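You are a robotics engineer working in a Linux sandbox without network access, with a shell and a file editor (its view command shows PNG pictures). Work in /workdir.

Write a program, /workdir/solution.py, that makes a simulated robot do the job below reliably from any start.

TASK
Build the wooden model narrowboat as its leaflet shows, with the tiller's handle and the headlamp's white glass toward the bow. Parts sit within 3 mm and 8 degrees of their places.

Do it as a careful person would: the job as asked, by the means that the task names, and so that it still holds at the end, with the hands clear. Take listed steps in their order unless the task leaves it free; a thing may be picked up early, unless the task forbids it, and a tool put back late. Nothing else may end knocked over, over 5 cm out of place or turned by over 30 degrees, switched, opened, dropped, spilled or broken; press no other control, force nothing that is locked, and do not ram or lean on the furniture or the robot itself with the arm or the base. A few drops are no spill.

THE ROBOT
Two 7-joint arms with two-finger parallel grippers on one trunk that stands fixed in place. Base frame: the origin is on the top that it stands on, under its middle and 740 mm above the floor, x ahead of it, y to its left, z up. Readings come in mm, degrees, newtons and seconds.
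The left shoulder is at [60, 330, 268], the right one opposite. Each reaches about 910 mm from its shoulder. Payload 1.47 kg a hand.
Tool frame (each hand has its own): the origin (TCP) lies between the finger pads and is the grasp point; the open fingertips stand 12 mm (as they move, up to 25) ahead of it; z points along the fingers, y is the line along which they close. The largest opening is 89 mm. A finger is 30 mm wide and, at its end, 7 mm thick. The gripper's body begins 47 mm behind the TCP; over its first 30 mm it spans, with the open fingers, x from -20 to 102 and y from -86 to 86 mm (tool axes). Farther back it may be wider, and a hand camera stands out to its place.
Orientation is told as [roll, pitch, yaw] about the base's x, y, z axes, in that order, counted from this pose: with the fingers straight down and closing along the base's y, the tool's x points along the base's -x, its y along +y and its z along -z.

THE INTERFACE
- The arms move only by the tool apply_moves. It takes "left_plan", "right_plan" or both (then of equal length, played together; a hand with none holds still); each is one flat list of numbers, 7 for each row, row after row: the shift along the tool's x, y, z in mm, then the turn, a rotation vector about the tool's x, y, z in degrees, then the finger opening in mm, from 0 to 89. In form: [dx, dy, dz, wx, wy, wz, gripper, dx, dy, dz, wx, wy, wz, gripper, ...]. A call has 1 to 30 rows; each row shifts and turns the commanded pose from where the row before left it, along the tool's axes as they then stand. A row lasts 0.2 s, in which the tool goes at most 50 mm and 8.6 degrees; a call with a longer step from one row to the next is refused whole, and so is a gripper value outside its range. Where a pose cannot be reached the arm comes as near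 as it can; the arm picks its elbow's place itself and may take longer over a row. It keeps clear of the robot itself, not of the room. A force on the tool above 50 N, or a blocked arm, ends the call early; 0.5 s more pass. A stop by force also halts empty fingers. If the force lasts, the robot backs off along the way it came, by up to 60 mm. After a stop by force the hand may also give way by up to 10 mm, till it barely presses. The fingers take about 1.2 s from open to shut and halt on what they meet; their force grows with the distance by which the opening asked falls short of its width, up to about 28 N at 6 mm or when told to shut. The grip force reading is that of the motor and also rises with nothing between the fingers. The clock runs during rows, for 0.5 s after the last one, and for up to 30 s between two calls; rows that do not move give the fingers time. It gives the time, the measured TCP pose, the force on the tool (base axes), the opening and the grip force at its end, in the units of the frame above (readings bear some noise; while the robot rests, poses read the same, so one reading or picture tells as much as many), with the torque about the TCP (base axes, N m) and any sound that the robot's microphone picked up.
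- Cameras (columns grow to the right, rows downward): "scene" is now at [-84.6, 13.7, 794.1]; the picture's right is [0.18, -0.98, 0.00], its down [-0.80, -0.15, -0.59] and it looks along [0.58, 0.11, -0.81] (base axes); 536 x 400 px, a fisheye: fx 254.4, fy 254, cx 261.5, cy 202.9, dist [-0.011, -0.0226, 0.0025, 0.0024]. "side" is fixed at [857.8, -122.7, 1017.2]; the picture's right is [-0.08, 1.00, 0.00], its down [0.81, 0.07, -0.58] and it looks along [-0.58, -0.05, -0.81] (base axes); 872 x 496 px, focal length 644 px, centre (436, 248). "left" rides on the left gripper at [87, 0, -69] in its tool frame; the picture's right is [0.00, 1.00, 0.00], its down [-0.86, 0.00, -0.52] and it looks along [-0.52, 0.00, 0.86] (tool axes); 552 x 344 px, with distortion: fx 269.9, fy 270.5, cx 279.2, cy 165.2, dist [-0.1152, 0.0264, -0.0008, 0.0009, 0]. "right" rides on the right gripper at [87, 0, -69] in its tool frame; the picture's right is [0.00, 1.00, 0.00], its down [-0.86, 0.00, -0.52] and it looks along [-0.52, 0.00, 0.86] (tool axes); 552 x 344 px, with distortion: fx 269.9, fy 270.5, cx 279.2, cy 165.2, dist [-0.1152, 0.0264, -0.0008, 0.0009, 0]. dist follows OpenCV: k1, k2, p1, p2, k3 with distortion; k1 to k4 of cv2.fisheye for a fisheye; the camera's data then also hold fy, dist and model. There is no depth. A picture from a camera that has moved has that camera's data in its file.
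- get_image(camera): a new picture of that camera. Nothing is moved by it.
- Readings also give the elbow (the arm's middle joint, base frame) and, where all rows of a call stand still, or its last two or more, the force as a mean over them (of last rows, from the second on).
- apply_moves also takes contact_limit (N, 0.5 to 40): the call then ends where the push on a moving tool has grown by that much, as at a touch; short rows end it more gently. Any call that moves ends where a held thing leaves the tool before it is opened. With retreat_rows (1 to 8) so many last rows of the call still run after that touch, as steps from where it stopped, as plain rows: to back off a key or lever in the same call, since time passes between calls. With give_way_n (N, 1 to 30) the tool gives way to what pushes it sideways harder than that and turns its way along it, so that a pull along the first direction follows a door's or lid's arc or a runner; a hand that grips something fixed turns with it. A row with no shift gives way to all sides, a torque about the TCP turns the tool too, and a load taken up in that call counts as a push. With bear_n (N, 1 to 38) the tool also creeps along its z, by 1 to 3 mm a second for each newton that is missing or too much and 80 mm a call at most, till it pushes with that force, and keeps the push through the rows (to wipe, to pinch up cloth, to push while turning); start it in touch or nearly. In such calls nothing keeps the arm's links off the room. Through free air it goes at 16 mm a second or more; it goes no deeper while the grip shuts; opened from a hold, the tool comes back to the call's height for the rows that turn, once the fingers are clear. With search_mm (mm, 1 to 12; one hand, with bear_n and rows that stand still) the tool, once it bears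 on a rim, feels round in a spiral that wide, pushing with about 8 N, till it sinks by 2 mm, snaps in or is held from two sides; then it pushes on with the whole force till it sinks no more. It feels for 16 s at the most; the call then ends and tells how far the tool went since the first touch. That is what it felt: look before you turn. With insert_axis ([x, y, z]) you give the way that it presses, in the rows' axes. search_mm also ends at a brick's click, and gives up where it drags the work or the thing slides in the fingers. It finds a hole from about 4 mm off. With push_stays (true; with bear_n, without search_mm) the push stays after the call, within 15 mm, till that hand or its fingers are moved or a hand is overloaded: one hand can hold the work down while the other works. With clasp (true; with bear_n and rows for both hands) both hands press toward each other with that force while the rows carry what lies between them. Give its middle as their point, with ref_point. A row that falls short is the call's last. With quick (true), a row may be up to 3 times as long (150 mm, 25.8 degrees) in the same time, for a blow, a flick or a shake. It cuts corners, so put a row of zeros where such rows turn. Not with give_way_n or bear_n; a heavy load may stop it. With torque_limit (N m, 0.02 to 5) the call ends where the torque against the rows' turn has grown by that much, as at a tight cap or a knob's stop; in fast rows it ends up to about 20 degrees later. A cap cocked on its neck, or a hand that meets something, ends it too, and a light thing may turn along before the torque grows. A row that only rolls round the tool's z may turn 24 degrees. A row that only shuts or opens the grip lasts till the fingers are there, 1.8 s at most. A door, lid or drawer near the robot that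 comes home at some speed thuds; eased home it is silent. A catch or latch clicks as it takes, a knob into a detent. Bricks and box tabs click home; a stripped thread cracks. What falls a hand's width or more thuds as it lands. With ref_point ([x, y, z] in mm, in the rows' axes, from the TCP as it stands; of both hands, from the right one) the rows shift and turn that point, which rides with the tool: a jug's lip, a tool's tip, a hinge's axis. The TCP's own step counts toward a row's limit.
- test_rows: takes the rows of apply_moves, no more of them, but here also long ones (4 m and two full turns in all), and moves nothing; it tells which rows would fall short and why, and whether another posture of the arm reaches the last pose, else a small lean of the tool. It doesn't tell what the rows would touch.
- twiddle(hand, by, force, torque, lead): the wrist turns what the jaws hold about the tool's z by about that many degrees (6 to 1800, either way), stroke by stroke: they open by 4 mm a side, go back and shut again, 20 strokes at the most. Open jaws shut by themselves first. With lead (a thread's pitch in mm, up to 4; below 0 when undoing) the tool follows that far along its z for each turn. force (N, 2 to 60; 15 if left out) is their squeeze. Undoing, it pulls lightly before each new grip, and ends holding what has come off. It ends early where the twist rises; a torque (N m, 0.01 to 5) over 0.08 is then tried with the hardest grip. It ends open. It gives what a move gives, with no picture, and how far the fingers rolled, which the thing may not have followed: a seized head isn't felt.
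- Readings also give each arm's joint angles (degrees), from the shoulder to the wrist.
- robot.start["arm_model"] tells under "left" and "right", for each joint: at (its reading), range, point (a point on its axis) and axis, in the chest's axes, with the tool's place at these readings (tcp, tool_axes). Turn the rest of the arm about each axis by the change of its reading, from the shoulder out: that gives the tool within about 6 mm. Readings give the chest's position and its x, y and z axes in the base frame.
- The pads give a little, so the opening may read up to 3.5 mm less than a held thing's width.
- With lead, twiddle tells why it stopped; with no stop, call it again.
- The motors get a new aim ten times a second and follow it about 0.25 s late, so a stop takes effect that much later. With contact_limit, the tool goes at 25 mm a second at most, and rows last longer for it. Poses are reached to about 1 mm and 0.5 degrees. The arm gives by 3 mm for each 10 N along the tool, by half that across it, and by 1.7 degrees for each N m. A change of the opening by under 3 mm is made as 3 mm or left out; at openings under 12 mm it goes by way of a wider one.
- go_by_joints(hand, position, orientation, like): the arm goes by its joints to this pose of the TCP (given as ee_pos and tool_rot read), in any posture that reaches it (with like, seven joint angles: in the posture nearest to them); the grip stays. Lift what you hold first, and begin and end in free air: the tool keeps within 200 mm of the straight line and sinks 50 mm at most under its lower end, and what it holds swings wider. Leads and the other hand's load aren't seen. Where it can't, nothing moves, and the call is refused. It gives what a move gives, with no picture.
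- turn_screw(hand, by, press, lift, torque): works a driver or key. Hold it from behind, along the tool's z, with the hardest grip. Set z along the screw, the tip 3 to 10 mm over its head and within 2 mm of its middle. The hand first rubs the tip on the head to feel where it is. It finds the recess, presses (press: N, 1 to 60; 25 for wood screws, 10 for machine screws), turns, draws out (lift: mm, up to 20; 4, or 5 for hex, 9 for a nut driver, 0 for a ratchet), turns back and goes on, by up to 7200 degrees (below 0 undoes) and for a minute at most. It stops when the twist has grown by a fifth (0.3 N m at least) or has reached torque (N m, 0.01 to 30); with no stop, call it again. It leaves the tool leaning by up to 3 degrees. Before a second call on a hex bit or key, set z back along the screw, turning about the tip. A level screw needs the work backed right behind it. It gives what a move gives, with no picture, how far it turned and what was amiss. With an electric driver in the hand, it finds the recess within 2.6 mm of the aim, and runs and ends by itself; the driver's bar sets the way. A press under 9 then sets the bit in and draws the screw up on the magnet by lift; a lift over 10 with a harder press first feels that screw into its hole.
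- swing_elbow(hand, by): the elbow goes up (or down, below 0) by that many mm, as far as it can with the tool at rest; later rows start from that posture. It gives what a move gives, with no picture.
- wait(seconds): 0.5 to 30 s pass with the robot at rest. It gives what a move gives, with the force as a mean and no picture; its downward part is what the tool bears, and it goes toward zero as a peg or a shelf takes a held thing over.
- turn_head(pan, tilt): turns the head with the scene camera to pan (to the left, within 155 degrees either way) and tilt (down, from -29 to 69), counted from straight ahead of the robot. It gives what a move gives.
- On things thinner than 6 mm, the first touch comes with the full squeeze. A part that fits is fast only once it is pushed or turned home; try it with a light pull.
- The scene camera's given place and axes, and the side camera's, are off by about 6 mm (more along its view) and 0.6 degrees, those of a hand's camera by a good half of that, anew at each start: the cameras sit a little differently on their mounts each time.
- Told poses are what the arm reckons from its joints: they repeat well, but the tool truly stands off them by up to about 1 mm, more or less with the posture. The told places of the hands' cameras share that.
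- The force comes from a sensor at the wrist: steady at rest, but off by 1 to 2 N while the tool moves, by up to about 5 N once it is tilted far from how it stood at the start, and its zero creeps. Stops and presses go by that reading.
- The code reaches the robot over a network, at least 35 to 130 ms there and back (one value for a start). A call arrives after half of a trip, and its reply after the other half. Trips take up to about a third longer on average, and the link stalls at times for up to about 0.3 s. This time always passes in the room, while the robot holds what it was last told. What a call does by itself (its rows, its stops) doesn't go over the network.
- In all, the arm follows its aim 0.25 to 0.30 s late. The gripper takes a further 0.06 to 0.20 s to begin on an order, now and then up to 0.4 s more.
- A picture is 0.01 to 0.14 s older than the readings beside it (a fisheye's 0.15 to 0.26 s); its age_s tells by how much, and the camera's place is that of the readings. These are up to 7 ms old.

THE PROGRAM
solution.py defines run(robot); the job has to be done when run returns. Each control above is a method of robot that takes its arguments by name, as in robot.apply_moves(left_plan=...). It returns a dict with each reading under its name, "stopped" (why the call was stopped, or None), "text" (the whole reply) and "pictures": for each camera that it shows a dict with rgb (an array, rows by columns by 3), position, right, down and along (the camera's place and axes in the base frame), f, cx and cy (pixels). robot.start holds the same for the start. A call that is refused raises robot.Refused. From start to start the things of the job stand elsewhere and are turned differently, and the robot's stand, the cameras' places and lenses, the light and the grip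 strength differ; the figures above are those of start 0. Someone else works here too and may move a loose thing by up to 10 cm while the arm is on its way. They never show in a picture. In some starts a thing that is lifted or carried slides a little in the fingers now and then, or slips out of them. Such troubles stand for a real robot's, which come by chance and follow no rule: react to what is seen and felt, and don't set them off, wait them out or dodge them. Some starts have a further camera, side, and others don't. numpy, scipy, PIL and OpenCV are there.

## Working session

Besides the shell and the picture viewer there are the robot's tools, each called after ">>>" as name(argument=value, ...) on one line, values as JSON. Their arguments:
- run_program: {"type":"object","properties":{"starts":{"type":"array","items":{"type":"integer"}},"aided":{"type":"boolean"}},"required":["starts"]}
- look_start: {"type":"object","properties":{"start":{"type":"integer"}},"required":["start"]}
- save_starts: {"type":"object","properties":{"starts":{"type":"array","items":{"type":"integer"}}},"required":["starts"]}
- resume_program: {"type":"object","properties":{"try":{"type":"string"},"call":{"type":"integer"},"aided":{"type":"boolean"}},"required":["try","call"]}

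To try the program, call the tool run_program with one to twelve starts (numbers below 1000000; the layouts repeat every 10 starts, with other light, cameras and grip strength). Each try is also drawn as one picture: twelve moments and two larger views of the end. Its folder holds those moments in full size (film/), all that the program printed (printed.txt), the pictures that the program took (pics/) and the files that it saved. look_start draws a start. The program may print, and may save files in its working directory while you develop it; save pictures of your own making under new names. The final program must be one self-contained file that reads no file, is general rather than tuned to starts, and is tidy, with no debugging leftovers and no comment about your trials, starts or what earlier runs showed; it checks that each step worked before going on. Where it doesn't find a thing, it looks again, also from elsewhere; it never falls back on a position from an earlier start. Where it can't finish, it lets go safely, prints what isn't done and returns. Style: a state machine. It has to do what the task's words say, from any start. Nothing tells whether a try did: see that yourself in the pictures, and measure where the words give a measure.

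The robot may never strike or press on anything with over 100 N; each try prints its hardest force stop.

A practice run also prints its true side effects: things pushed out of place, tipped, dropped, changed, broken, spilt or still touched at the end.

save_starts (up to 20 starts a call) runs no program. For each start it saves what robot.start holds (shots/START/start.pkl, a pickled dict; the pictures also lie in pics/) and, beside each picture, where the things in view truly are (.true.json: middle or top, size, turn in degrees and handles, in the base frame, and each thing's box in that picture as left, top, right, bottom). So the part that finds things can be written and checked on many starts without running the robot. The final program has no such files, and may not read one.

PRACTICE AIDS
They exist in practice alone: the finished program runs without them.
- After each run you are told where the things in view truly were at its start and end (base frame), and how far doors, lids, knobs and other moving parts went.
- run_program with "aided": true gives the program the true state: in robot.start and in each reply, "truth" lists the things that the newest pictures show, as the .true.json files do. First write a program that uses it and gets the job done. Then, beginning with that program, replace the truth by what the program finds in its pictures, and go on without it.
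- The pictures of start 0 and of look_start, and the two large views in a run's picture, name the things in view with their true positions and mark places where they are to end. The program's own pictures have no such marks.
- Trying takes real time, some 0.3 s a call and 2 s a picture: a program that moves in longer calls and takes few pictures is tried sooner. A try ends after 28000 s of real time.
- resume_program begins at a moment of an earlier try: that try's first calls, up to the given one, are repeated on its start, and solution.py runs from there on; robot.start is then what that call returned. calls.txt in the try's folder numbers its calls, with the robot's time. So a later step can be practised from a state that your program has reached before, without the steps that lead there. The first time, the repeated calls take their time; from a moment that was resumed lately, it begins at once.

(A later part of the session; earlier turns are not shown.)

```bash
cd /workdir && cat src/a_geometry.py src/b_kit.py
```

```text
"""Builds the wooden model narrowboat with two arms and their hand cameras.

Lengths are in mm, angles in degrees, poses are 4x4 matrices in the base frame.
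"""
import contextlib
import functools
import itertools
from dataclasses import dataclass, field

import cv2
import numpy as np
from scipy.linalg import block_diag
from scipy.spatial import ConvexHull
from scipy.spatial.transform import Rotation

# ---------------------------------------------------------------- geometry

X, Y, Z = np.eye(3)
FINGERS_DOWN = np.diag([-1.0, 1.0, -1.0])


def unit(v):
    v = np.asarray(v, float)
    return v / (np.linalg.norm(v, axis=-1, keepdims=True) + 1e-12)


def frame(position=(0, 0, 0), rotation=None):
    pose = np.eye(4)
    pose[:3, 3] = position
    if rotation is not None:
        pose[:3, :3] = rotation
    return pose


def turn(rotvec):
    return frame(rotation=Rotation.from_rotvec(rotvec, degrees=True).as_matrix())


def flat(x, y, yaw, z=0.0):
    return frame((x, y, z)) @ turn(Z * yaw)


def inverse(pose):
    return frame(-pose[:3, :3].T @ pose[:3, 3], pose[:3, :3].T)


def carry(pose, points):
    return np.asarray(points, float) @ pose[:3, :3].T + pose[:3, 3]


def nudge(pose, step, pivot=(0, 0, 0)):
    """The pose shifted by step[:3] and turned by step[3:] about its point `pivot` (outer axes)."""
    centre = carry(pose, pivot)
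    return frame(centre + step[:3]) @ turn(step[3:]) @ frame(-centre) @ pose


def rotvec_of(pose):
    return Rotation.from_matrix(pose[:3, :3]).as_rotvec(degrees=True)


def angle_between(a, b):
    return np.degrees(np.arccos(np.clip((unit(a) * unit(b)).sum(-1), -1, 1)))


def swing(a, b):
    """The least turn that takes direction a to direction b."""
    axis = np.cross(unit(a), unit(b))
    if np.linalg.norm(axis) < 1e-9:
        axis = np.cross(a, X if abs(unit(a)[0]) < 0.9 else Y)
    return turn(unit(axis) * angle_between(a, b))


def gap_between(a, b, point=(0, 0, 0)):
    """How far two poses differ: distance of `point`, and angle."""
    return (np.linalg.norm(carry(a, point) - carry(b, point)),
            np.linalg.norm(rotvec_of(inverse(a) @ b)))


def yaw_of(pose):
    return np.degrees(np.arctan2(pose[1, 0], pose[0, 0]))


class Solid:
    """A convex body between two outlines that have equally many corners."""

    def __init__(self, low, high, paint):
        self.low, self.high, self.paint = np.array(low, float), np.array(high, float), paint
        low, high = self.low, self.high
        self.corners = np.vstack([low, high])
        self.centre, self.least, self.most = self.corners.mean(0), self.corners.min(0), self.corners.max(0)
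        self.radius = float(np.linalg.norm(self.corners - self.centre, axis=1).max())
        low2, high2 = np.roll(low, -1, 0), np.roll(high, -1, 0)
        caps = [np.cross(a, b).sum(0) for a, b in ((low, low2), (high, high2))]
        normals = unit(np.vstack([np.cross(high2 - low, high - low2), caps]))
        anchors = np.vstack([low, low[0], high[0]])
        self.normals = normals * np.sign(((anchors - self.centre) * normals).sum(1))[:, None]
        self.offsets = (self.normals * anchors).sum(1)

    def moved(self, pose):
        return Solid(carry(pose, self.low), carry(pose, self.high), self.paint)

    def clearance(self, points):
        """A lower bound of the points' distances from the body; below 0 inside it."""
        return (points @ self.normals.T - self.offsets).max(-1)

    def edges(self):
        """Each edge's two ends and two faces."""
        n = len(self.low)
        for i in range(n):
            yield self.low[i], self.low[(i + 1) % n], i, n
            yield self.high[i], self.high[(i + 1) % n], i, n + 1
            yield self.low[i], self.high[i], i, (i - 1) % n

    def triangles(self):
        """Each triangle of the surface and its face."""
        n, low, high = len(self.low), self.low, self.high
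        for i in range(n):
            j = (i + 1) % n
            yield (low[i], low[j], high[j]), i
            yield (low[i], high[j], high[i]), i
            yield (low[i], low[j], low.mean(0)), n
            yield (high[i], high[j], high.mean(0)), n + 1


def prism(outline, bottom, top, paint):
    return Solid([(x, y, bottom) for x, y in outline], [(x, y, top) for x, y in outline], paint)


def box(xs, ys, zs, paint):
    (a, b), (c, d) = xs, ys
    return prism([(a, c), (b, c), (b, d), (a, d)], *zs, paint)


def block(length, width, bottom, top, paint, x=0.0):
    return box((x - length / 2, x + length / 2), (-width / 2, width / 2), (bottom, top), paint)


def lathe(profile, paint, x=0.0, sides=20):
    """The solids of a turned piece; its profile lists (radius, height)."""
    a = np.arange(sides) * 2 * np.pi / sides
    rings = [np.c_[x + r * np.cos(a), r * np.sin(a), np.full(sides, z)] for r, z in profile]
    return [Solid(low, high, paint) for low, high in zip(rings, rings[1:]) if high[0, 2] > low[0, 2]]


def rod(radius, bottom, top, paint, x=0.0, sides=20):
    return lathe([(radius, bottom), (radius, top)], paint, x, sides)


def mirrored(half):
    return list(half) + [(x, -y) for x, y in reversed(half)]


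def moved(solids, pose):
    return [solid.moved(pose) for solid in solids]


def cast(solids, origin, rays):
    """Depth, paint (-1 for a miss) and normal of what each unit ray meets first."""
    depth = np.full(len(rays), np.inf)
    paint = np.full(len(rays), -1)
    normal = np.zeros((len(rays), 3))
    for solid in solids:
        to_centre = solid.centre - origin
        near = np.flatnonzero(to_centre @ to_centre - (rays @ to_centre) ** 2 < solid.radius ** 2)
        if not len(near):
            continue
        slope = rays[near] @ solid.normals.T
        reach = (solid.offsets - solid.normals @ origin) / np.where(slope == 0, 1e-12, slope)
        entries = np.where(slope < 0, reach, -np.inf)
        entry = entries.max(1)
        hit = (entry < np.where(slope >= 0, reach, np.inf).min(1)) & (entry > 0) & (entry < depth[near])
        depth[near[hit]], paint[near[hit]] = entry[hit], solid.paint
        normal[near[hit]] = solid.normals[entries[hit].argmax(1)]
    return depth, paint, normal


class Shape:
    """Solids in a thing's own frame, with points spread over their edges and their surface."""

    def __init__(self, solids, step=1.5, samples=400):
        self.solids = solids
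        self.corners = np.vstack([solid.corners for solid in solids])
        self.corners = self.corners[ConvexHull(self.corners).vertices]
        self.centre = (self.corners.min(0) + self.corners.max(0)) / 2
        self.radius = float(np.linalg.norm(self.corners - self.centre, axis=1).max())
        self._spread_on_edges(step)
        self._spread_on_surface(samples)

    def _spread_on_edges(self, step):
        rows = []
        for solid in self.solids:
            for a, b, one, other in solid.edges():
                length = np.linalg.norm(b - a)
                if length > 0.8:
                    count = max(1, round(length / step), min(3, round(length / 1.5)))
                    rest = np.r_[(b - a) / length, solid.normals[one], solid.normals[other]]
                    rows += [np.r_[a + (b - a) * (k + 0.5) / count, rest] for k in range(count)]
        rows = np.array(rows)
        rows = rows[self.clearance(rows[:, :3]) > -0.05]
        self.edge, self.tangent, self.face_a, self.face_b = np.hsplit(rows, 4)

    def _spread_on_surface(self, samples):
        faces = [(corners, solid.normals[face], solid.paint)
                 for solid in self.solids for corners, face in solid.triangles()]
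        corners, normals, paints = (np.array(column) for column in zip(*faces))
        areas = np.linalg.norm(np.cross(corners[:, 1] - corners[:, 0], corners[:, 2] - corners[:, 0]), axis=1) / 2
        chosen = np.searchsorted(np.cumsum(areas), (np.arange(samples) + 0.5) / samples * areas.sum())
        shares = np.random.default_rng(0).dirichlet([1, 1, 1], samples)
        points = (corners[chosen] * shares[:, :, None]).sum(1)
        bare = self.clearance(points + 0.01 * normals[chosen]) > 0
        self.skin, self.skin_normal, self.skin_paint = points[bare], normals[chosen][bare], paints[chosen][bare]
        self.skin_area = areas.sum() / samples

    def clearance(self, points):
        return np.min([solid.clearance(points) for solid in self.solids], axis=0)


# ---------------------------------------------------------------- the kit

RED, GREEN, BLUE, ORANGE, YELLOW, BRASS, BLACK, CREAM, GREY, WALNUT, PINE, WHITE, TABLE = range(13)
INK = 0.03  # thickness given to painted marks and to the mouths of holes
DECK, CABIN_HEIGHT, ROOF_THICKNESS = 42.0, 34.0, 9.0
BOARD_HEIGHT, REST_HEIGHT = 16.0, 12.0
DECK_OUTLINE = mirrored([(-190, 12), (-183, 25), (-165, 34), (110, 34), (140, 29), (170, 17), (192, 2)])
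SIDEWAYS = frame(rotation=[[0, 0, 1], [1, 0, 0], [0, 1, 0]])  # stands a drawing up, facing along x


def dowel(bottom, top, x=0.0, paint=PINE):
    return rod(2.9, bottom, top, paint, x, sides=12)


def hull_solids():
    solids = [block(420, 100, 0, 8.5, WALNUT), prism(DECK_OUTLINE, 8.5, 31, BLACK),
              prism(DECK_OUTLINE, 31, DECK, GREY), block(6.6, 24.8, DECK, DECK + INK, BLACK, 125)]
    solids += [block(6.6, 6.6, DECK, DECK + INK, BLACK, x) for x in (-172, 163)]
    for x in (-128.5, -80.5, -57.5, -29.5, -6.5, 90.5):
        solids += dowel(DECK, DECK + 9, x)
    return solids


def cabin_solids(length, paint, peg):
    solids = [block(length, 56, 0, CABIN_HEIGHT, paint)]
    for end in (-1, 1):
        solids += rod(3.4, -INK, 0, BLACK, end * (length / 2 - 11), sides=12)
    return solids + (dowel(CABIN_HEIGHT, CABIN_HEIGHT + 8) if peg else [])


def roof_solids():
    top = ROOF_THICKNESS
    solids = [block(245, 58, 0, top, CREAM)] + rod(8, top, top + 8, PINE, 27.5)
    solids += [box((-118.5, 118.5), (side * 24.5, side * 28.7), (top, top + 2), RED) for side in (-1, 1)]
    for x in (-107.5, -85.5, -55.5, -15.5, 61, 101.5):
        solids += rod(3.2, -INK, top + INK, BLACK, x, sides=12)
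    return solids


def striped(heights, paints, piece):
    return [solid for low, high, paint in zip(heights, heights[1:], itertools.cycle(paints))
            for solid in piece(low, high, paint)]


def chimney_solids():
    return dowel(-7.5, 0) + striped([0, 20, 23.3, 26.2, 29.5, 32.4, 35.7, 36.4], [BLACK, BRASS],
                                    lambda low, high, paint: rod(6.8, low, high, paint))


def can_solids():
    def belt(low, high, paint):
        return lathe([(10.5 - low / 36, low), (10.5 - high / 36, high)], paint)

    return (dowel(-7.5, 0) + striped([0, 2, 4.4, 14.6, 17, 18], [YELLOW, RED], belt)
            + lathe([(10, 18), (7.2, 21.5), (6.7, 24.4), (2, 26)], YELLOW))


def vent_solids():
    return dowel(-7.5, 0, paint=BRASS) + lathe(
        [(7, 0), (7, 5), (10, 5), (10, 11), (7.7, 13.4), (4.2, 15)], BRASS)


def ring_solids():
    angles = np.linspace(0, 2 * np.pi, 21)
    return [prism([(r * np.cos(t), r * np.sin(t)) for r, t in ((8.7, a), (16.5, a), (16.5, b), (8.7, b))],
                  0, 9, ORANGE) for a, b in zip(angles, angles[1:])]


def tiller_solids():
    post = striped([0, 10.2, 15, 24.1, 28.9, 49.3], [RED, CREAM],
                   lambda low, high, paint: [block(12, 12, low, high, paint)])
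    handle = moved(rod(2.9, 0, 27.6, CREAM, sides=12), frame((0, 0, 40.6)) @ turn(Y * 82))
    return [block(6, 6, -9, 0, PINE)] + post + handle


def lamp_solids():
    drum = lathe([(5.2, -7.8), (7.9, -4.2), (7.9, 7)], BRASS) + lathe([(6.8, 7), (3, 8.9)], WHITE)
    return [block(6, 6, -9, 0, BRASS), block(10.8, 10.8, 0, 11, BRASS)] + moved(drum, frame((0, 0, 19)) @ SIDEWAYS)


def bow_board_solids():
    def diamond(size, depth, paint):
        return prism([(size, 18), (0, 18 + size), (-size, 18), (0, 18 - size)], -depth, depth, paint)

    plate = prism([(25.7, 0), (25.7, 10), (6, 40), (-6, 40), (-25.7, 10), (-25.7, 0)], -4, 4, BLUE)
    return [block(6, 24, -9, 0, PINE)] + moved(
        [plate, diamond(13.3, 4 + INK, CREAM), diamond(6.1, 4 + 2 * INK, RED)], SIDEWAYS)


def peg_board_solids():
    top = BOARD_HEIGHT
    solids = [block(210, 140, 0, top, WALNUT)]
    for x in (-78, -26, 26, 78):
        solids += moved(rod(4, top, top + INK, BLACK, x, sides=12), frame(35 * Y))
    return solids + moved([block(8, 8, top, top + INK, BLACK, x) for x in (-26, 26)], frame(-35 * Y))


def leaflet_solids(height=258):
    foot = [(0, -210, 4), (2, -210, 4), (2, 210, 4), (0, 210, 4)]
    return [Solid(foot, np.add(foot, (0.575 * height, 0, height)), WHITE)]


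@dataclass
class Pinch:
    """Two faces by which a part can be held: the axis across them, their distance, and the patch they share."""
    axis: np.ndarray
    width: float
    least: tuple
    most: tuple
    flaw: float = 0.0
    rough: bool = False  # whether the part may turn as the fingers shut


@dataclass(eq=False)
class Kind:
    """A kind of thing: its shape, the paints that give it away, and how it can lie and be held."""
    name: str
    shape: Shape
    keys: tuple
    downs: tuple = ()  # directions in its own frame that may point at the table, besides -z
    folds: int = 1  # in how many turns about its z it is the same
    pinches: tuple = ()
    perch: float = 0.0  # the height of its origin when it sits on its holder
    count: int = 1
    sought: Shape = None  # what is matched in a rough search, if not its shape

    def __post_init__(self):
        self.sought = self.sought or self.shape
        self.rests = [self.grounded(swing(down, -Z)) for down in (-Z, *self.downs)]
        self.turns = [turn(Z * 360 * k / self.folds) for k in range(self.folds)]
        self.small = self.shape.radius < 38

    def grounded(self, pose, level=0.0):
        return frame(Z * (level - carry(pose, self.shape.corners)[:, 2].min())) @ pose


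def leaning(*angles):
    return tuple(carry(turn(X * angle), -Z) for angle in angles)


def cabin(name, length, paint, peg):
    top = CABIN_HEIGHT
    pinches = (Pinch(Y, 56, (-16, 0, 4), (16, 0, top)), Pinch(Z, top, (-24, -28, top / 2), (24, 28, top / 2), 9))
    if length < 75:
        pinches += (Pinch(X, length, (0, -16, 4), (0, 16, top), 4),)
    return Kind(name, Shape(cabin_solids(length, paint, peg), 2.5), (paint,),
                (X, Y, unit((0, 0.28, 1)) if peg else Z), 2, pinches)


ROUND = 24
HULL = Kind("hull", Shape(hull_solids(), 4, 1100), (GREY,))
PEG_BOARD = Kind("peg board", Shape(peg_board_solids(), 4), (WALNUT,))
LEAFLET = Kind("leaflet", Shape(leaflet_solids(), 6), (WHITE,),
               sought=Shape(leaflet_solids(70) + [box((-24, -2), (-235, 235), (0, INK), TABLE)], 50, 600))
RED_CABIN, BLUE_CABIN = cabin("red cabin", 70, RED, True), cabin("blue cabin", 50, BLUE, False)
GREEN_CABIN = cabin("green cabin", 119, GREEN, True)
ROOF = Kind("roof", Shape(roof_solids(), 3), (CREAM,), leaning(90, 168), 1,
            (Pinch(Y, 58, (-16, 0, 0), (16, 0, ROOF_THICKNESS)),), REST_HEIGHT)
CHIMNEY = Kind("chimney", Shape(chimney_solids()), (BLACK, BRASS), leaning(90, 180), ROUND,
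               (Pinch(Y, 13.6, (0, 0, 0), (0, 0, 36)),))
CAN = Kind("water can", Shape(can_solids()), (YELLOW,), leaning(91.6, 150), ROUND,
           (Pinch(Y, 20.6, (0, 0, 0), (0, 0, 18)),))
VENT = Kind("vent", Shape(vent_solids()), (BRASS,), leaning(60, 90, 180), ROUND,
            (Pinch(Y, 20, (0, 0, 5), (0, 0, 11)),), count=2)
RING = Kind("life ring", Shape(ring_solids()), (ORANGE,), leaning(25, 50, 90), ROUND,
            (Pinch(Y, 33, (0, 0, 0), (0, 0, 9)),))
TILLER = Kind("tiller", Shape(tiller_solids()), (RED,), (Y, -Y, -X), 1,
              (Pinch(X, 12, (0, -6, 0), (0, 6, 25)), Pinch(Y, 12, (-6, 0, 20), (6, 0, 49))))
LAMP = Kind("headlamp", Shape(lamp_solids()), (BRASS,), tuple(unit(np.array([X, -X, Y, -Y]) - 0.18 * Z)), 1,
            (Pinch(Y, 15.8, (-4.2, 0, 17), (7, 0, 21)), Pinch(X, 16.7, (0, -2.5, 16.5), (0, 2.5, 21.5), 3)))
BOW_BOARD = Kind("bow board", Shape(bow_board_solids()), (BLUE,), (X,), 2,
                 (Pinch(Y, 51.4, (-4, 0, 0), (4, 0, 10)), Pinch(X, 8, (0, -12, 0), (0, 12, 30), 4)), BOARD_HEIGHT)
FIXTURES = (HULL, PEG_BOARD, LEAFLET)

ROOF_LEVEL = DECK + CABIN_HEIGHT
ROOF_TOP = ROOF_LEVEL + ROOF_THICKNESS
# The leaflet's order, and each part's seat: along the hull toward the bow, and above the table.
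STEPS = ((RED_CABIN, -104.5, DECK), (BLUE_CABIN, -43.5, DECK), (GREEN_CABIN, 42, DECK), (ROOF, -19, ROOF_LEVEL),
         (CHIMNEY, -126.5, ROOF_TOP), (CAN, -74.5, ROOF_TOP), (RING, 8.5, ROOF_TOP), (VENT, -34.5, ROOF_TOP),
         (VENT, 82.5, ROOF_TOP), (TILLER, -172, DECK), (LAMP, 163, DECK), (BOW_BOARD, 125, DECK))
PARTS = tuple(dict.fromkeys(kind for kind, _, _ in STEPS))
```

```bash
cd /workdir && cat src/c_vision.py src/c_vision2.py
```

```text
# ---------------------------------------------------------------- seeing

# For each paint, and last for the table: mean and spread of brightness, redness and blueness (see View._tints).
TINTS = np.array([
    [(-0.45, 0.66, 0.14), (0.32, 0.17, 0.11)], [(-0.73, -0.55, -0.09), (0.30, 0.19, 0.10)],
    [(-0.75, -0.42, 0.65), (0.38, 0.14, 0.14)], [(-0.10, 0.46, -0.25), (0.32, 0.10, 0.20)],
    [(-0.08, 0.12, -0.55), (0.30, 0.10, 0.20)], [(-0.30, 0.11, -0.56), (0.38, 0.10, 0.22)],
    [(-1.40, -0.06, 0.16), (0.42, 0.07, 0.10)], [(0.22, -0.11, 0.14), (0.20, 0.04, 0.05)],
    [(-0.10, -0.15, 0.23), (0.20, 0.03, 0.04)], [(-0.82, 0.01, 0.18), (0.24, 0.05, 0.06)],
    [(-0.05, 0.01, -0.02), (0.30, 0.05, 0.08)], [(0.03, -0.10, 0.18), (0.25, 0.04, 0.05)],
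    [(-0.08, 0.01, -0.01), (0.26, 0.04, 0.055)]], "f4")


def paint_evidence(tints):
    """For each paint and for the table, how much each pixel looks like it: from -1 to 1."""
    distances = np.array([np.sqrt(cv2.transform(np.square((tints - mean) / spread), np.ones((1, 3))))
                          for mean, spread in TINTS])
    rival = np.minimum(distances[TABLE], 3.2)
    evidence = np.clip((rival - distances) / 1.5, -1, 1)
    evidence[TABLE] = np.clip(3 - distances[TABLE], -1, 1)
    return evidence.astype("f2")


class Camera:
    """A hand's camera: how it truly sits on its mount, and how the bare table looks to it."""

    def __init__(self, picture, tool):
        self.place = inverse(tool) @ told_pose(picture)
        self.offset = np.eye(4)
        self.table = np.array([185.0, 150, 103])


def told_pose(picture):
    axes = np.array([picture["right"], picture["down"], picture["along"]]).T
    return frame(picture["position"], Rotation.from_matrix(axes).as_matrix())


class View:
    """One picture, with what stood in front of the camera as it was taken."""

    def __init__(self, picture, camera, opening):
        self.camera, self.told = camera, told_pose(picture)
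        self.tool = self.told @ inverse(camera.place)
        self.fingers = moved(finger_solids(round(opening)), self.tool)
        self.focal = np.array([picture["f"], picture["fy"]], "f4")
        self.middle, self.dist = np.array([picture["cx"], picture["cy"]], "f4"), np.array(picture["dist"], "f4")
        self.colours = cv2.GaussianBlur(picture["rgb"].astype("f4"), (0, 0), 0.6)
        self.size = np.array(self.colours.shape[1::-1])
        self.evidence = paint_evidence(self._tints())

    @property
    def pose(self):
        return self.told @ self.camera.offset

    def _tints(self):
        """Each pixel's brightness, redness and blueness, counted from the table's."""
        pixels = np.mgrid[0:self.size[0]:6, 0:self.size[1]:6].reshape(2, -1).T
        x, y, _ = self.on_level(pixels, 0).T
        r, g, b = colours = self.colours[pixels[:, 1], pixels[:, 0]].T
        bare = (x > 0) & (x < 480) & (abs(y) < 390) & (r > 1.4 * b) & (r > 80) & (r < 1.4 * g)
        if bare.sum() > 400:
            self.camera.table = np.median(colours[:, bare], axis=1)
        logs = np.log((self.colours + 12) / (self.camera.table + 12).astype("f4"))
        return logs @ np.array([[0.5, 1, 0], [0.4, -1, -1], [0.1, 0, 1]], "f4")

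    def pixels(self, points):
        """Where points, given in the camera's frame, show in the picture."""
        depth = np.maximum(points[..., 2], 1)
        x, y = points[..., 0] / depth, points[..., 1] / depth
        k1, k2, p1, p2, k3 = self.dist
        r = np.minimum(x * x + y * y, 4)
        gain = 1 + r * (k1 + r * (k2 + r * k3))
        return np.stack([x * gain + 2 * p1 * x * y + p2 * (r + 2 * x * x),
                         y * gain + p1 * (r + 2 * y * y) + 2 * p2 * x * y], -1) * self.focal + self.middle

    def rays(self, pixels):
        """The directions of pixels in the base frame."""
        plain = (np.reshape(pixels, (-1, 1, 2)).astype(float) - self.middle) / self.focal
        plain = cv2.undistortPointsIter(plain, np.eye(3), self.dist, None, None, (cv2.TERM_CRITERIA_COUNT, 12, 0))
        return unit(np.c_[plain[:, 0], np.ones(len(plain))]) @ self.pose[:3, :3].T

    def on_level(self, pixels, height):
        eye, rays = self.pose[:3, 3], self.rays(pixels)
        return eye + rays * ((height - eye[2]) / np.minimum(rays[:, 2:], -1e-6))

    def inside(self, pixels, margin=0):
        return ((pixels >= margin) & (pixels <= self.size - 1 - margin)).all(-1)

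    def shows(self, points, screens=(), margin=5):
        """Which of some points are in the picture and not hidden."""
        eye = self.pose[:3, 3]
        local = carry(inverse(self.pose), points)
        depth = cast([*self.fingers, *screens], eye, unit(points - eye))[0]
        return self.inside(self.pixels(local), margin) & (local[:, 2] > 20) & (
            depth > np.linalg.norm(local, axis=1) - 2)

    def sample(self, image, pixels):
        pixels = pixels.astype("f4")
        return cv2.remap(image, pixels[..., 0], pixels[..., 1], cv2.INTER_CUBIC, borderMode=cv2.BORDER_REPLICATE)

    def paint_at(self, pixels, paints):
        """From -1 to 1, how much pixels look like those paints."""
        spots = np.clip(np.rint(pixels), 0, self.size - 1).astype(int)
        return self.evidence[paints, spots[..., 1], spots[..., 0]].astype(float)


def outline(view, shape, pose, screens, margin):
    """The shape's edge points that the view should show: index, pixel, normal there, paints on both sides."""
    seen = inverse(view.pose) @ pose
    eye = inverse(seen)[:3, 3]
    a, b = (((eye - shape.edge) * face).sum(1) > 0 for face in (shape.face_a, shape.face_b))
    points = carry(seen, shape.edge)
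    pixels = view.pixels(points)
    sharp = (shape.face_a * shape.face_b).sum(1) < 0.8
    index = np.flatnonzero(((a != b) | (a & b & sharp)) & view.inside(pixels, margin + 2) & (points[:, 2] > 20))
    if not len(index):
        return index, np.zeros((0, 2)), np.zeros((0, 2)), np.zeros((2, 0), int)
    pixels, distance = pixels[index], np.linalg.norm(points[index], axis=1)
    along = view.pixels(points[index] + 0.1 * shape.tangent[index] @ seen[:3, :3].T) - pixels
    normals = unit(along[:, ::-1] * [1, -1])

    def beside(steps):
        return view.rays(np.vstack([pixels + step * normals for step in steps]))

    depth, paint, facing = (np.array(np.split(part, 2)) for part in
                            cast(shape.solids, eye, beside((-0.3, 0.3)) @ pose[:3, :3]))
    hidden = cast([*view.fingers, *screens], view.pose[:3, 3], beside((-margin, 0, margin)))[0].reshape(3, -1)
    good = (abs(depth.min(0) - distance - 0.75) < 2.25) & (hidden[1] > distance - 1.5)
    good &= hidden.min(0) > distance - 3 - 2 * margin * distance / view.focal[0]
    good &= (paint[0] != paint[1]) | ((facing[0] * facing[1]).sum(1) < 0.5)
    return index[good], pixels[good], normals[good], paint[:, good]


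def find_edges(view, pixels, normals, paints, reach):
    """How far along each normal the likeliest edge lies, and how clear it is."""
    steps = np.arange(-reach - 1, reach + 1.01, 0.5)
    spots = pixels[:, None] + steps[:, None] * normals[:, None]
    colours = view.sample(view.colours, spots)
    slope = np.linalg.norm(colours[:, 2:] - colours[:, :-2], axis=2)
    before, here, after = slope[:, :-2], slope[:, 1:-1], slope[:, 2:]
    steps, spots = steps[2:-2], spots[:, 2:-2]
    merit = np.where((here > before) & (here >= after), np.sqrt(here), 0) * np.exp(-0.5 * (steps / reach) ** 2)
    for side, paint in zip((-2, 2), paints):
        likeness = view.paint_at(spots + side * normals[:, None], paint[:, None])
        merit *= np.where(paint[:, None] < 0, 1, 1.6 + likeness)
    best = np.arange(len(merit)), merit.argmax(1)
    bend = np.minimum(before[best] - 2 * here[best] + after[best], -1e-6)
    shift = steps[best[1]] + np.clip(0.25 * (before[best] - after[best]) / bend, -0.5, 0.5)
    return shift, np.where(merit[best] > 0, np.clip((here[best] - 3) / 9, 0, 1), 0)


def stiffness(shifts, turns, axes=np.eye(3)):
    """How firmly a pose is believed, from its spreads along and about some axes."""
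    both = np.kron(np.eye(2), axes)
    return both @ np.diag(np.r_[np.broadcast_to(shifts, 3), np.broadcast_to(turns, 3)] ** -2.0) @ both.T


def edge_equations(view, shape, pose, screens, reach):
    """How the found edges' misses change with the thing's pose and with the camera's, the misses, their weights."""
    index, pixels, normals, paints = outline(view, shape, pose, screens, max(reach, 2.5))
    if len(index) < 6:
        return np.zeros((0, 12)), np.zeros(0), np.zeros(0)
    shift, clear = find_edges(view, pixels, normals, paints, reach)
    points = carry(pose, shape.edge[index])
    local = carry(inverse(view.pose), points)
    pull = np.array([((view.pixels(local + 0.01 * axis) - pixels) * normals).sum(1) for axis in np.eye(3)]).T / 0.01
    outer = pull @ view.pose[:3, :3].T
    rates = np.c_[outer, np.radians(np.cross(points - carry(pose, shape.centre), outer)),
                  -pull, -np.radians(np.cross(local, pull))]
    return rates, shift, clear * np.where((paints[0] == paints[1]), 0.4, 1)


@dataclass
class Fit:
    pose: np.ndarray
    support: float  # the share of the outline that lies on edges
    points: int
    firmness: np.ndarray


def refine(shape, pose, views, belief, screens=(), reaches=(4, 2.5, 1.5, 1.5), calibrate=False, start=None):
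    """Fits a shape's outline to the pictures, held to `pose` by the 6x6 `belief`.

    With `calibrate`, the views' camera is fitted on its mount as well.
    """
    camera, believed = views[0].camera, pose
    pose = pose if start is None else start
    free = 12 if calibrate else 6
    prior = block_diag(belief, stiffness(4, 0.7))[:free, :free]
    for reach in reaches:
        parts = [edge_equations(view, shape, pose, screens, reach) for view in views]
        rates, misses, clear = (np.concatenate(column) for column in zip(*parts))
        share = np.concatenate([np.full(len(part[1]), min(1, 60 / (part[2].sum() + 1))) for part in parts])
        drift = np.r_[carry(pose, shape.centre) - carry(believed, shape.centre), rotvec_of(pose @ inverse(believed)),
                      camera.offset[:3, 3], rotvec_of(camera.offset)][:free]
        rates, step, scale = rates[:, :free], np.zeros(free), reach / 4
        for softness in (3, 2, 1.3, 1, 1, 1):
            weights = share * clear / (scale ** 2 + ((misses - rates @ step) / softness) ** 2)
            firmness = rates.T @ (rates * weights[:, None]) + prior
            step = np.linalg.solve(firmness, rates.T @ (weights * misses) - prior @ drift)
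        pose = nudge(pose, step[:6], shape.centre)
        if calibrate:
            camera.offset = camera.offset @ frame(step[6:9]) @ turn(step[9:])
    on_edge = (clear > 0.1) & (abs(misses - rates @ step) < 0.8)
    return Fit(pose, on_edge.sum() / max(len(misses), 1), len(misses), firmness[:6, :6])


# ---------------------------------------------------------------- finding things

FIELD = np.array([(-80, -700), (680, 700)])  # corners of the area in which things are sought


class Thing:
    """One thing of a kind, where it is believed to be."""

    def __init__(self, kind, pose, merit=0.0):
        if kind is RING and pose[2, 2] < 0:
            pose = nudge(pose, np.r_[0, 0, 0, 180 * pose[:3, 0]], kind.shape.centre)
        if kind.folds == ROUND:
            up = pose[2, :3]
            pose = pose @ turn(Z * np.degrees(np.arctan2(up[1], up[0])))
        self.kind, self.pose, self.merit = kind, pose, merit
        self.solids = moved(kind.shape.solids, pose)
        self.centre = carry(pose, kind.shape.centre)
        self.bounds = box(*zip(kind.shape.corners.min(0), kind.shape.corners.max(0)), GREY).moved(pose)

    def overlaps(self, other):
        return any((a.kind.shape.clearance(carry(inverse(a.pose) @ b.pose, b.kind.shape.skin)) < 0).mean() > 0.22
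                   for a, b in ((self, other), (other, self))) or np.linalg.norm(self.centre - other.centre) < 9


def rested(kind, pose):
    """The pose, set square on the side that it nearly rests on and on the table that it nearly touches."""
    ups = np.array([carry(spin, rest[2, :3]) for rest in kind.rests for spin in kind.turns]) @ pose[:3, :3].T
    up = ups[ups[:, 2].argmax()]
    if angle_between(up, Z) < 7:
        pose = nudge(pose, np.r_[0, 0, 0, rotvec_of(swing(up, Z))], kind.shape.centre)
    grounded = kind.grounded(pose)
    return grounded if pose[2, 3] - grounded[2, 3] < 2.5 else pose


def solids_of(things):
    return [solid for thing in things for solid in thing.solids]


def cover(view, outlines):
    """The pixels within the convex outlines of some sets of points, and just round them."""
    mask, seen = np.zeros(view.size[::-1], np.uint8), inverse(view.pose)
    for points in outlines:
        local = carry(seen, points)
        if (local[:, 2] > 20).sum() > 2:
            pixels = np.clip(view.pixels(local[local[:, 2] > 20]), -2000, 2000)
            cv2.fillConvexPoly(mask, cv2.convexHull(np.rint(pixels).astype(np.int32)), 1)
    return cv2.dilate(mask, np.ones((5, 5))) > 0


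class Remainder:
    """What a view shows besides the fingers and the things that are known."""

    def __init__(self, view, known):
        self.view, self.evidence = view, view.evidence.astype("f4")
        self.ground = self.evidence[TABLE] > 0
        for thing in known:
            covered = cover(view, [carry(thing.pose, thing.kind.shape.edge)])
            plain = [BLACK, WALNUT, CREAM, WHITE, GREY, *np.unique(thing.kind.shape.skin_paint)]
            for paint in plain if thing.kind in (HULL, PEG_BOARD, ROOF) else range(TABLE):
                np.minimum(self.evidence[paint], -0.2, out=self.evidence[paint], where=covered)
            self.ground |= covered
        self.hidden = cover(view, [solid.corners for solid in [*view.fingers, *TRUNK]])
        self.hidden[[0, -1]] = self.hidden[:, [0, -1]] = True
        self.evidence[:, self.hidden] = 0

    def painted(self, kind):
        speck = np.ones((2, 2) if kind.small else (5, 5))
        gap = np.ones([2 * int(900 / max(self.view.pose[2, 3], 130)) + 1] * 2)
        mask = (self.evidence[list(kind.keys)].max(0) > 0.6).astype(np.uint8)
        return cv2.morphologyEx(cv2.morphologyEx(mask, cv2.MORPH_OPEN, speck), cv2.MORPH_CLOSE, gap)

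    def patches(self, kind):
        """For each patch that could be a thing of that kind: how likely it is one, its pixel, and its place."""
        view, shape = self.view, kind.shape
        count, labels, stats, middles = cv2.connectedComponentsWithStats(self.painted(kind))
        if count == 1:
            return
        spots = view.on_level(middles[1:], 12)
        scale = np.linalg.norm(spots - view.pose[:3, 3], axis=1) / view.focal[0]
        share = stats[1:, 4] * scale ** 2 / (shape.skin_area * np.isin(shape.skin_paint, kind.keys).sum() / 3)
        within = ((spots[:, :2] > FIELD[0]) & (spots[:, :2] < FIELD[1])).all(1)
        short = stats[1:, 2:4].max(1) * scale < 4 * shape.radius
        for k in np.flatnonzero(within & short & (share > 0.12) & (share < 5)):
            patch = (labels == k + 1).astype(np.uint8)
            around = cv2.dilate(patch, np.ones((15, 15))) > cv2.dilate(patch, np.ones((7, 7)))
            ground = (self.ground[around & ~self.hidden].sum() + 1) / ((around & ~self.hidden).sum() + 2)
            yield min(share[k], 1 / share[k]) * (ground ** 3 if kind.small else 1), middles[k + 1], spots[k]

    def read(self, points, paint):
        """The evidence for a paint at some points, and whether the view shows them."""
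        local = carry(inverse(self.view.pose), points)
        x, y = np.moveaxis(np.clip(self.view.pixels(local) + 0.5, 0, self.view.size - 1).astype(int), -1, 0)
        shown = ~self.hidden[y, x] & (local[..., 2] > 20)
        return self.evidence[paint, y, x] * shown, shown

    def denies(self, kind, spot):
        """Whether the view shows that place plainly, and none of the kind's paints there."""
        points = spot + np.mgrid[-8:9:4, -8:9:4, 0:1].reshape(3, -1).T
        return self.read(points, TABLE)[0].min() > -0.9 and all(
            shown.all() and evidence.max() < 0.3 for evidence, shown in (self.read(points, key) for key in kind.keys))

    def score(self, shape, rotations, places, step):
        """How well the paints of every so many points of a shape match in each of many poses."""
        view, seen = self.view, inverse(self.view.pose)
        rotations = (seen[:3, :3] @ rotations).transpose(0, 2, 1)
        points = shape.skin[::step] @ rotations + carry(seen, places)[:, None]
        facing = -(shape.skin_normal[::step] @ (rotations @ unit(points.mean(1))[:, :, None]))[..., 0]
        spots = np.clip(view.pixels(points.astype("f4")) + 0.5, 0, view.size - 1).astype(int)
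        return (np.maximum(facing, 0) * self.evidence[shape.skin_paint[::step], spots[..., 1], spots[..., 0]]).sum(1)


def rough_poses(kind, remainders, starts):
    """The best poses near some starting ones, sought by sliding and turning them on their level."""
    shape, random = kind.shape, np.random.default_rng(0)
    headings = np.arange(0, 360 / (2 if kind.folds == 2 else 1), 30)
    starts = [nudge(start, np.r_[0, 0, 0, Z * heading], shape.centre) for start in starts
              for heading in (headings[:1] if kind.folds == ROUND and abs(start[2, 2]) > 0.99 else headings)]
    rotations = np.array([start[:3, :3] for start in starts])
    centres = np.array([carry(start, shape.centre) for start in starts])
    brood, step = 16 if kind.small else 32, len(shape.skin) // 110 + 1
    for size in (1, 0.7, 0.5, 0.35, 0.22, 0.14, 0.08):
        steps = random.normal(0, size, (len(centres), brood, 3)) * [shape.radius / 3, shape.radius / 3, 14]
        steps *= random.uniform(0.3, 1.3, steps.shape) * (np.arange(brood) > 0)[:, None]
        spins = Rotation.from_rotvec(steps.reshape(-1, 3) * Z, degrees=True).as_matrix().reshape(-1, brood, 3, 3)
        tried, middles = spins @ rotations[:, None], centres[:, None] + steps * [1, 1, 0]
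        places = (middles - tried @ shape.centre).reshape(-1, 3)
        scores = sum(part.score(shape, tried.reshape(-1, 3, 3), places, step if size > 0.3 else 1)
                     for part in remainders).reshape(-1, brood)
        rows = np.argsort(-scores.max(1))[:max(12, int(0.75 * len(scores)))]
        best = rows, scores[rows].argmax(1)
        rotations, centres, scores = tried[best], middles[best], scores[best]
    poses = []
    for rotation, centre, score in zip(rotations, centres, scores):
        pose = frame(centre - rotation @ shape.centre, rotation)
        if score > max(0, 0.7 * scores[0]) and all(difference(kind, pose, other)[1] > 24 for other in poses):
            poses.append(pose)
    return poses[:7 if kind.small else 3]


def difference(kind, a, b):
    """Distance and angle between two poses of a kind, as far as they can be told apart."""
    apart = gap_between(a, b, kind.shape.centre)[0]
    if kind.folds == ROUND:
        angle = angle_between(a[:3, 2], b[:3, 2])
        return apart, min(angle, 180 - angle) if kind is RING else angle
    return apart, min(gap_between(a @ spin, b)[1] for spin in kind.turns)


def merit_of(shape, pose, views, screens):
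    """From 0 to 1, how well the pictures bear a pose out: by its edges, its paints, and what lies round it."""
    edges, spill, paints = [], [], []
    for view in views:
        index, pixels, normals, sides = outline(view, shape, pose, screens, 2.5)
        if len(index) < 6:
            continue
        shift, clear = find_edges(view, pixels, normals, sides, 2)
        telling = (sides[0] != sides[1]) & (sides != PINE).all(0)
        edges += list(((clear > 0.1) * np.exp(-0.5 * (shift / 0.9) ** 2))[telling])
        outside = pixels + np.where(sides[0] < 0, -4, 4)[:, None] * normals
        spill += list(view.paint_at(outside, sides.max(0))[telling & (sides.min(0) < 0)] > 0.5)
        skin = carry(pose, shape.skin)
        facing = (unit(view.pose[:3, 3] - skin) * (shape.skin_normal @ pose[:3, :3].T)).sum(1) > 0.3
        bare = facing & (shape.skin_paint != PINE) & view.shows(skin, screens, 2)
        paints += list(view.paint_at(view.pixels(carry(inverse(view.pose), skin[bare])), shape.skin_paint[bare]))
    if min(len(edges), len(spill), len(paints)) < 10:
        return 0.0
    return np.mean(edges) * (1 - 0.7 * np.mean(spill)) * np.clip(0.5 + 0.6 * np.mean(paints), 0, 1)


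def seeing(views, kind, pose, most=3):
    """The views that show most of a thing, nearest first."""
    points = carry(pose, kind.shape.skin[::len(kind.shape.skin) // 24])
    shares = [view.shows(points).mean() for view in views]
    ranks = [np.linalg.norm(view.pose[:3, 3] - points.mean(0)) / (share + 0.01) for view, share in zip(views, shares)]
    return [views[k] for k in np.argsort(ranks) if shares[k] > (0.4 if kind.small else 0.2)][:most]


def sharpen(kind, pose, views, screens):
    """The thing near a rough pose, fitted to its edges."""
    belief = stiffness((8, 8, 1.5), (6, 6, 12) if kind.small else (0.7, 0.7, 5))
    pose = refine(kind.shape, pose, views, belief, screens, (8, 5, 3, 2, 1.5)).pose
    return Thing(kind, pose, merit_of(kind.shape, pose, views, screens))


def sightings(kind, remainders):
    """Each patch of a kind's paints once, the likeliest first: how likely, its view, its pixel and its place."""
    patches = [(fit * 0.3 ** sum(kind.small and other.denies(kind, spot) for other in remainders if other is not part),
                part.view, pixel, spot) for part in remainders for fit, pixel, spot in part.patches(kind)]
    kept = []
    for fit, view, pixel, spot in sorted(patches, key=lambda patch: -patch[0]):
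        if fit > 0.08 and all(np.linalg.norm(spot - other) > kind.shape.radius + 6 for *_, other in kept):
            kept.append((fit, view, pixel, spot))
    return kept


def explain(kind, view, pixel, remainders, screens):
    """The thing of that kind that best explains the patch at a pixel, or None."""
    eye, ray = view.pose[:3, 3], view.rays(pixel)[0]
    rests = kind.rests + ([frame(Z * kind.perch)] if kind.perch else [])
    depth, _, normal = cast(screens, eye, ray[None])
    if normal[0, 2] > 0.9:
        rests += [frame(Z * (eye + depth[0] * ray)[2]) @ rest for rest in [*kind.rests, np.eye(4)]]
    centres = [carry(rest, kind.shape.centre) for rest in rests]
    starts = [frame(view.on_level(pixel, centre[2])[0] - centre) @ rest for rest, centre in zip(rests, centres)]
    views = [part.view for part in remainders]
    near = [view] + seeing(views, kind, starts[0])
    things = [sharpen(kind, pose, seeing(views, kind, pose) or [view], screens)
              for pose in rough_poses(kind, [part for part in remainders if part.view in near], starts)]
    return max(things, key=lambda thing: thing.merit, default=None)


def discover(kinds, views, known, near=None):
    """The things of some kinds that the views show besides those known; each patch goes to the kind it fits best."""
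    remainders, screens, offers = [Remainder(view, known) for view in views], solids_of(known), []
    for kind in kinds:
        places = [place for place in sightings(kind, remainders)
                  if near is None or np.linalg.norm((place[3] - near)[:2]) < 20 + kind.shape.radius]
        for _, view, pixel, _ in places[:4]:
            thing = explain(kind, view, pixel, remainders, screens)
            if thing and thing.merit > 0.3:
                offers.append(thing)
                if thing.merit > 0.5 and not kind.small:
                    break
    found = []
    for thing in sorted(offers, key=lambda offer: -offer.merit):
        wanted = sum(other.kind is thing.kind for other in found) < thing.kind.count
        if wanted and not any(thing.overlaps(other) for other in found + known):
            found.append(thing)
    return found


def find_fixture(kind, views, known, cell=6):
    """A large thing that stands level, found by matching its top against maps of the whole field; or None."""
    shape, remainders = kind.sought, [Remainder(view, known) for view in views]
    grid = np.moveaxis(np.mgrid[FIELD[0, 0]:FIELD[1, 0]:cell, FIELD[0, 1]:FIELD[1, 1]:cell, 0:1], 0, -1)[:, :, 0]
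    upward = shape.skin_normal[:, 2] > 0.3
    layers = np.c_[shape.skin_paint, np.rint(shape.skin[:, 2] / 8) * 8].astype(int)
    rim, headings, (rows, columns) = int(shape.radius / cell) + 12, np.arange(0, 360, 4), grid.shape[:2]
    scores = np.zeros((len(headings), rows, columns), "f4")
    for paint, height in np.unique(layers[upward], axis=0):
        points = shape.skin[upward & (layers == (paint, height)).all(1)]
        evidence, shown = np.sum([part.read(grid + Z * height, paint) for part in remainders], axis=0)
        chart = np.pad(evidence / (shown + 0.3), rim).astype("f4")
        for score, heading in zip(scores, headings):
            for i, j in np.rint(carry(turn(Z * heading), points)[:, :2] / cell).astype(int) + rim:
                score += chart[i:i + rows, j:j + columns]
    things = []
    for _ in range(3):
        k, row, column = np.unravel_index(scores.argmax(), scores.shape)
        pose = flat(*grid[row, column, :2], headings[k])
        things.append(sharpen(kind, pose, seeing(views, kind, pose) or views, solids_of(known)))
        alike = (headings - headings[k] + 20) % 360 <= 40
        scores[alike, max(row - 4, 0):row + 5, max(column - 4, 0):column + 5] = -np.inf
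    best = max(things, key=lambda thing: thing.merit)
    return best if best.merit > 0.3 else None
```

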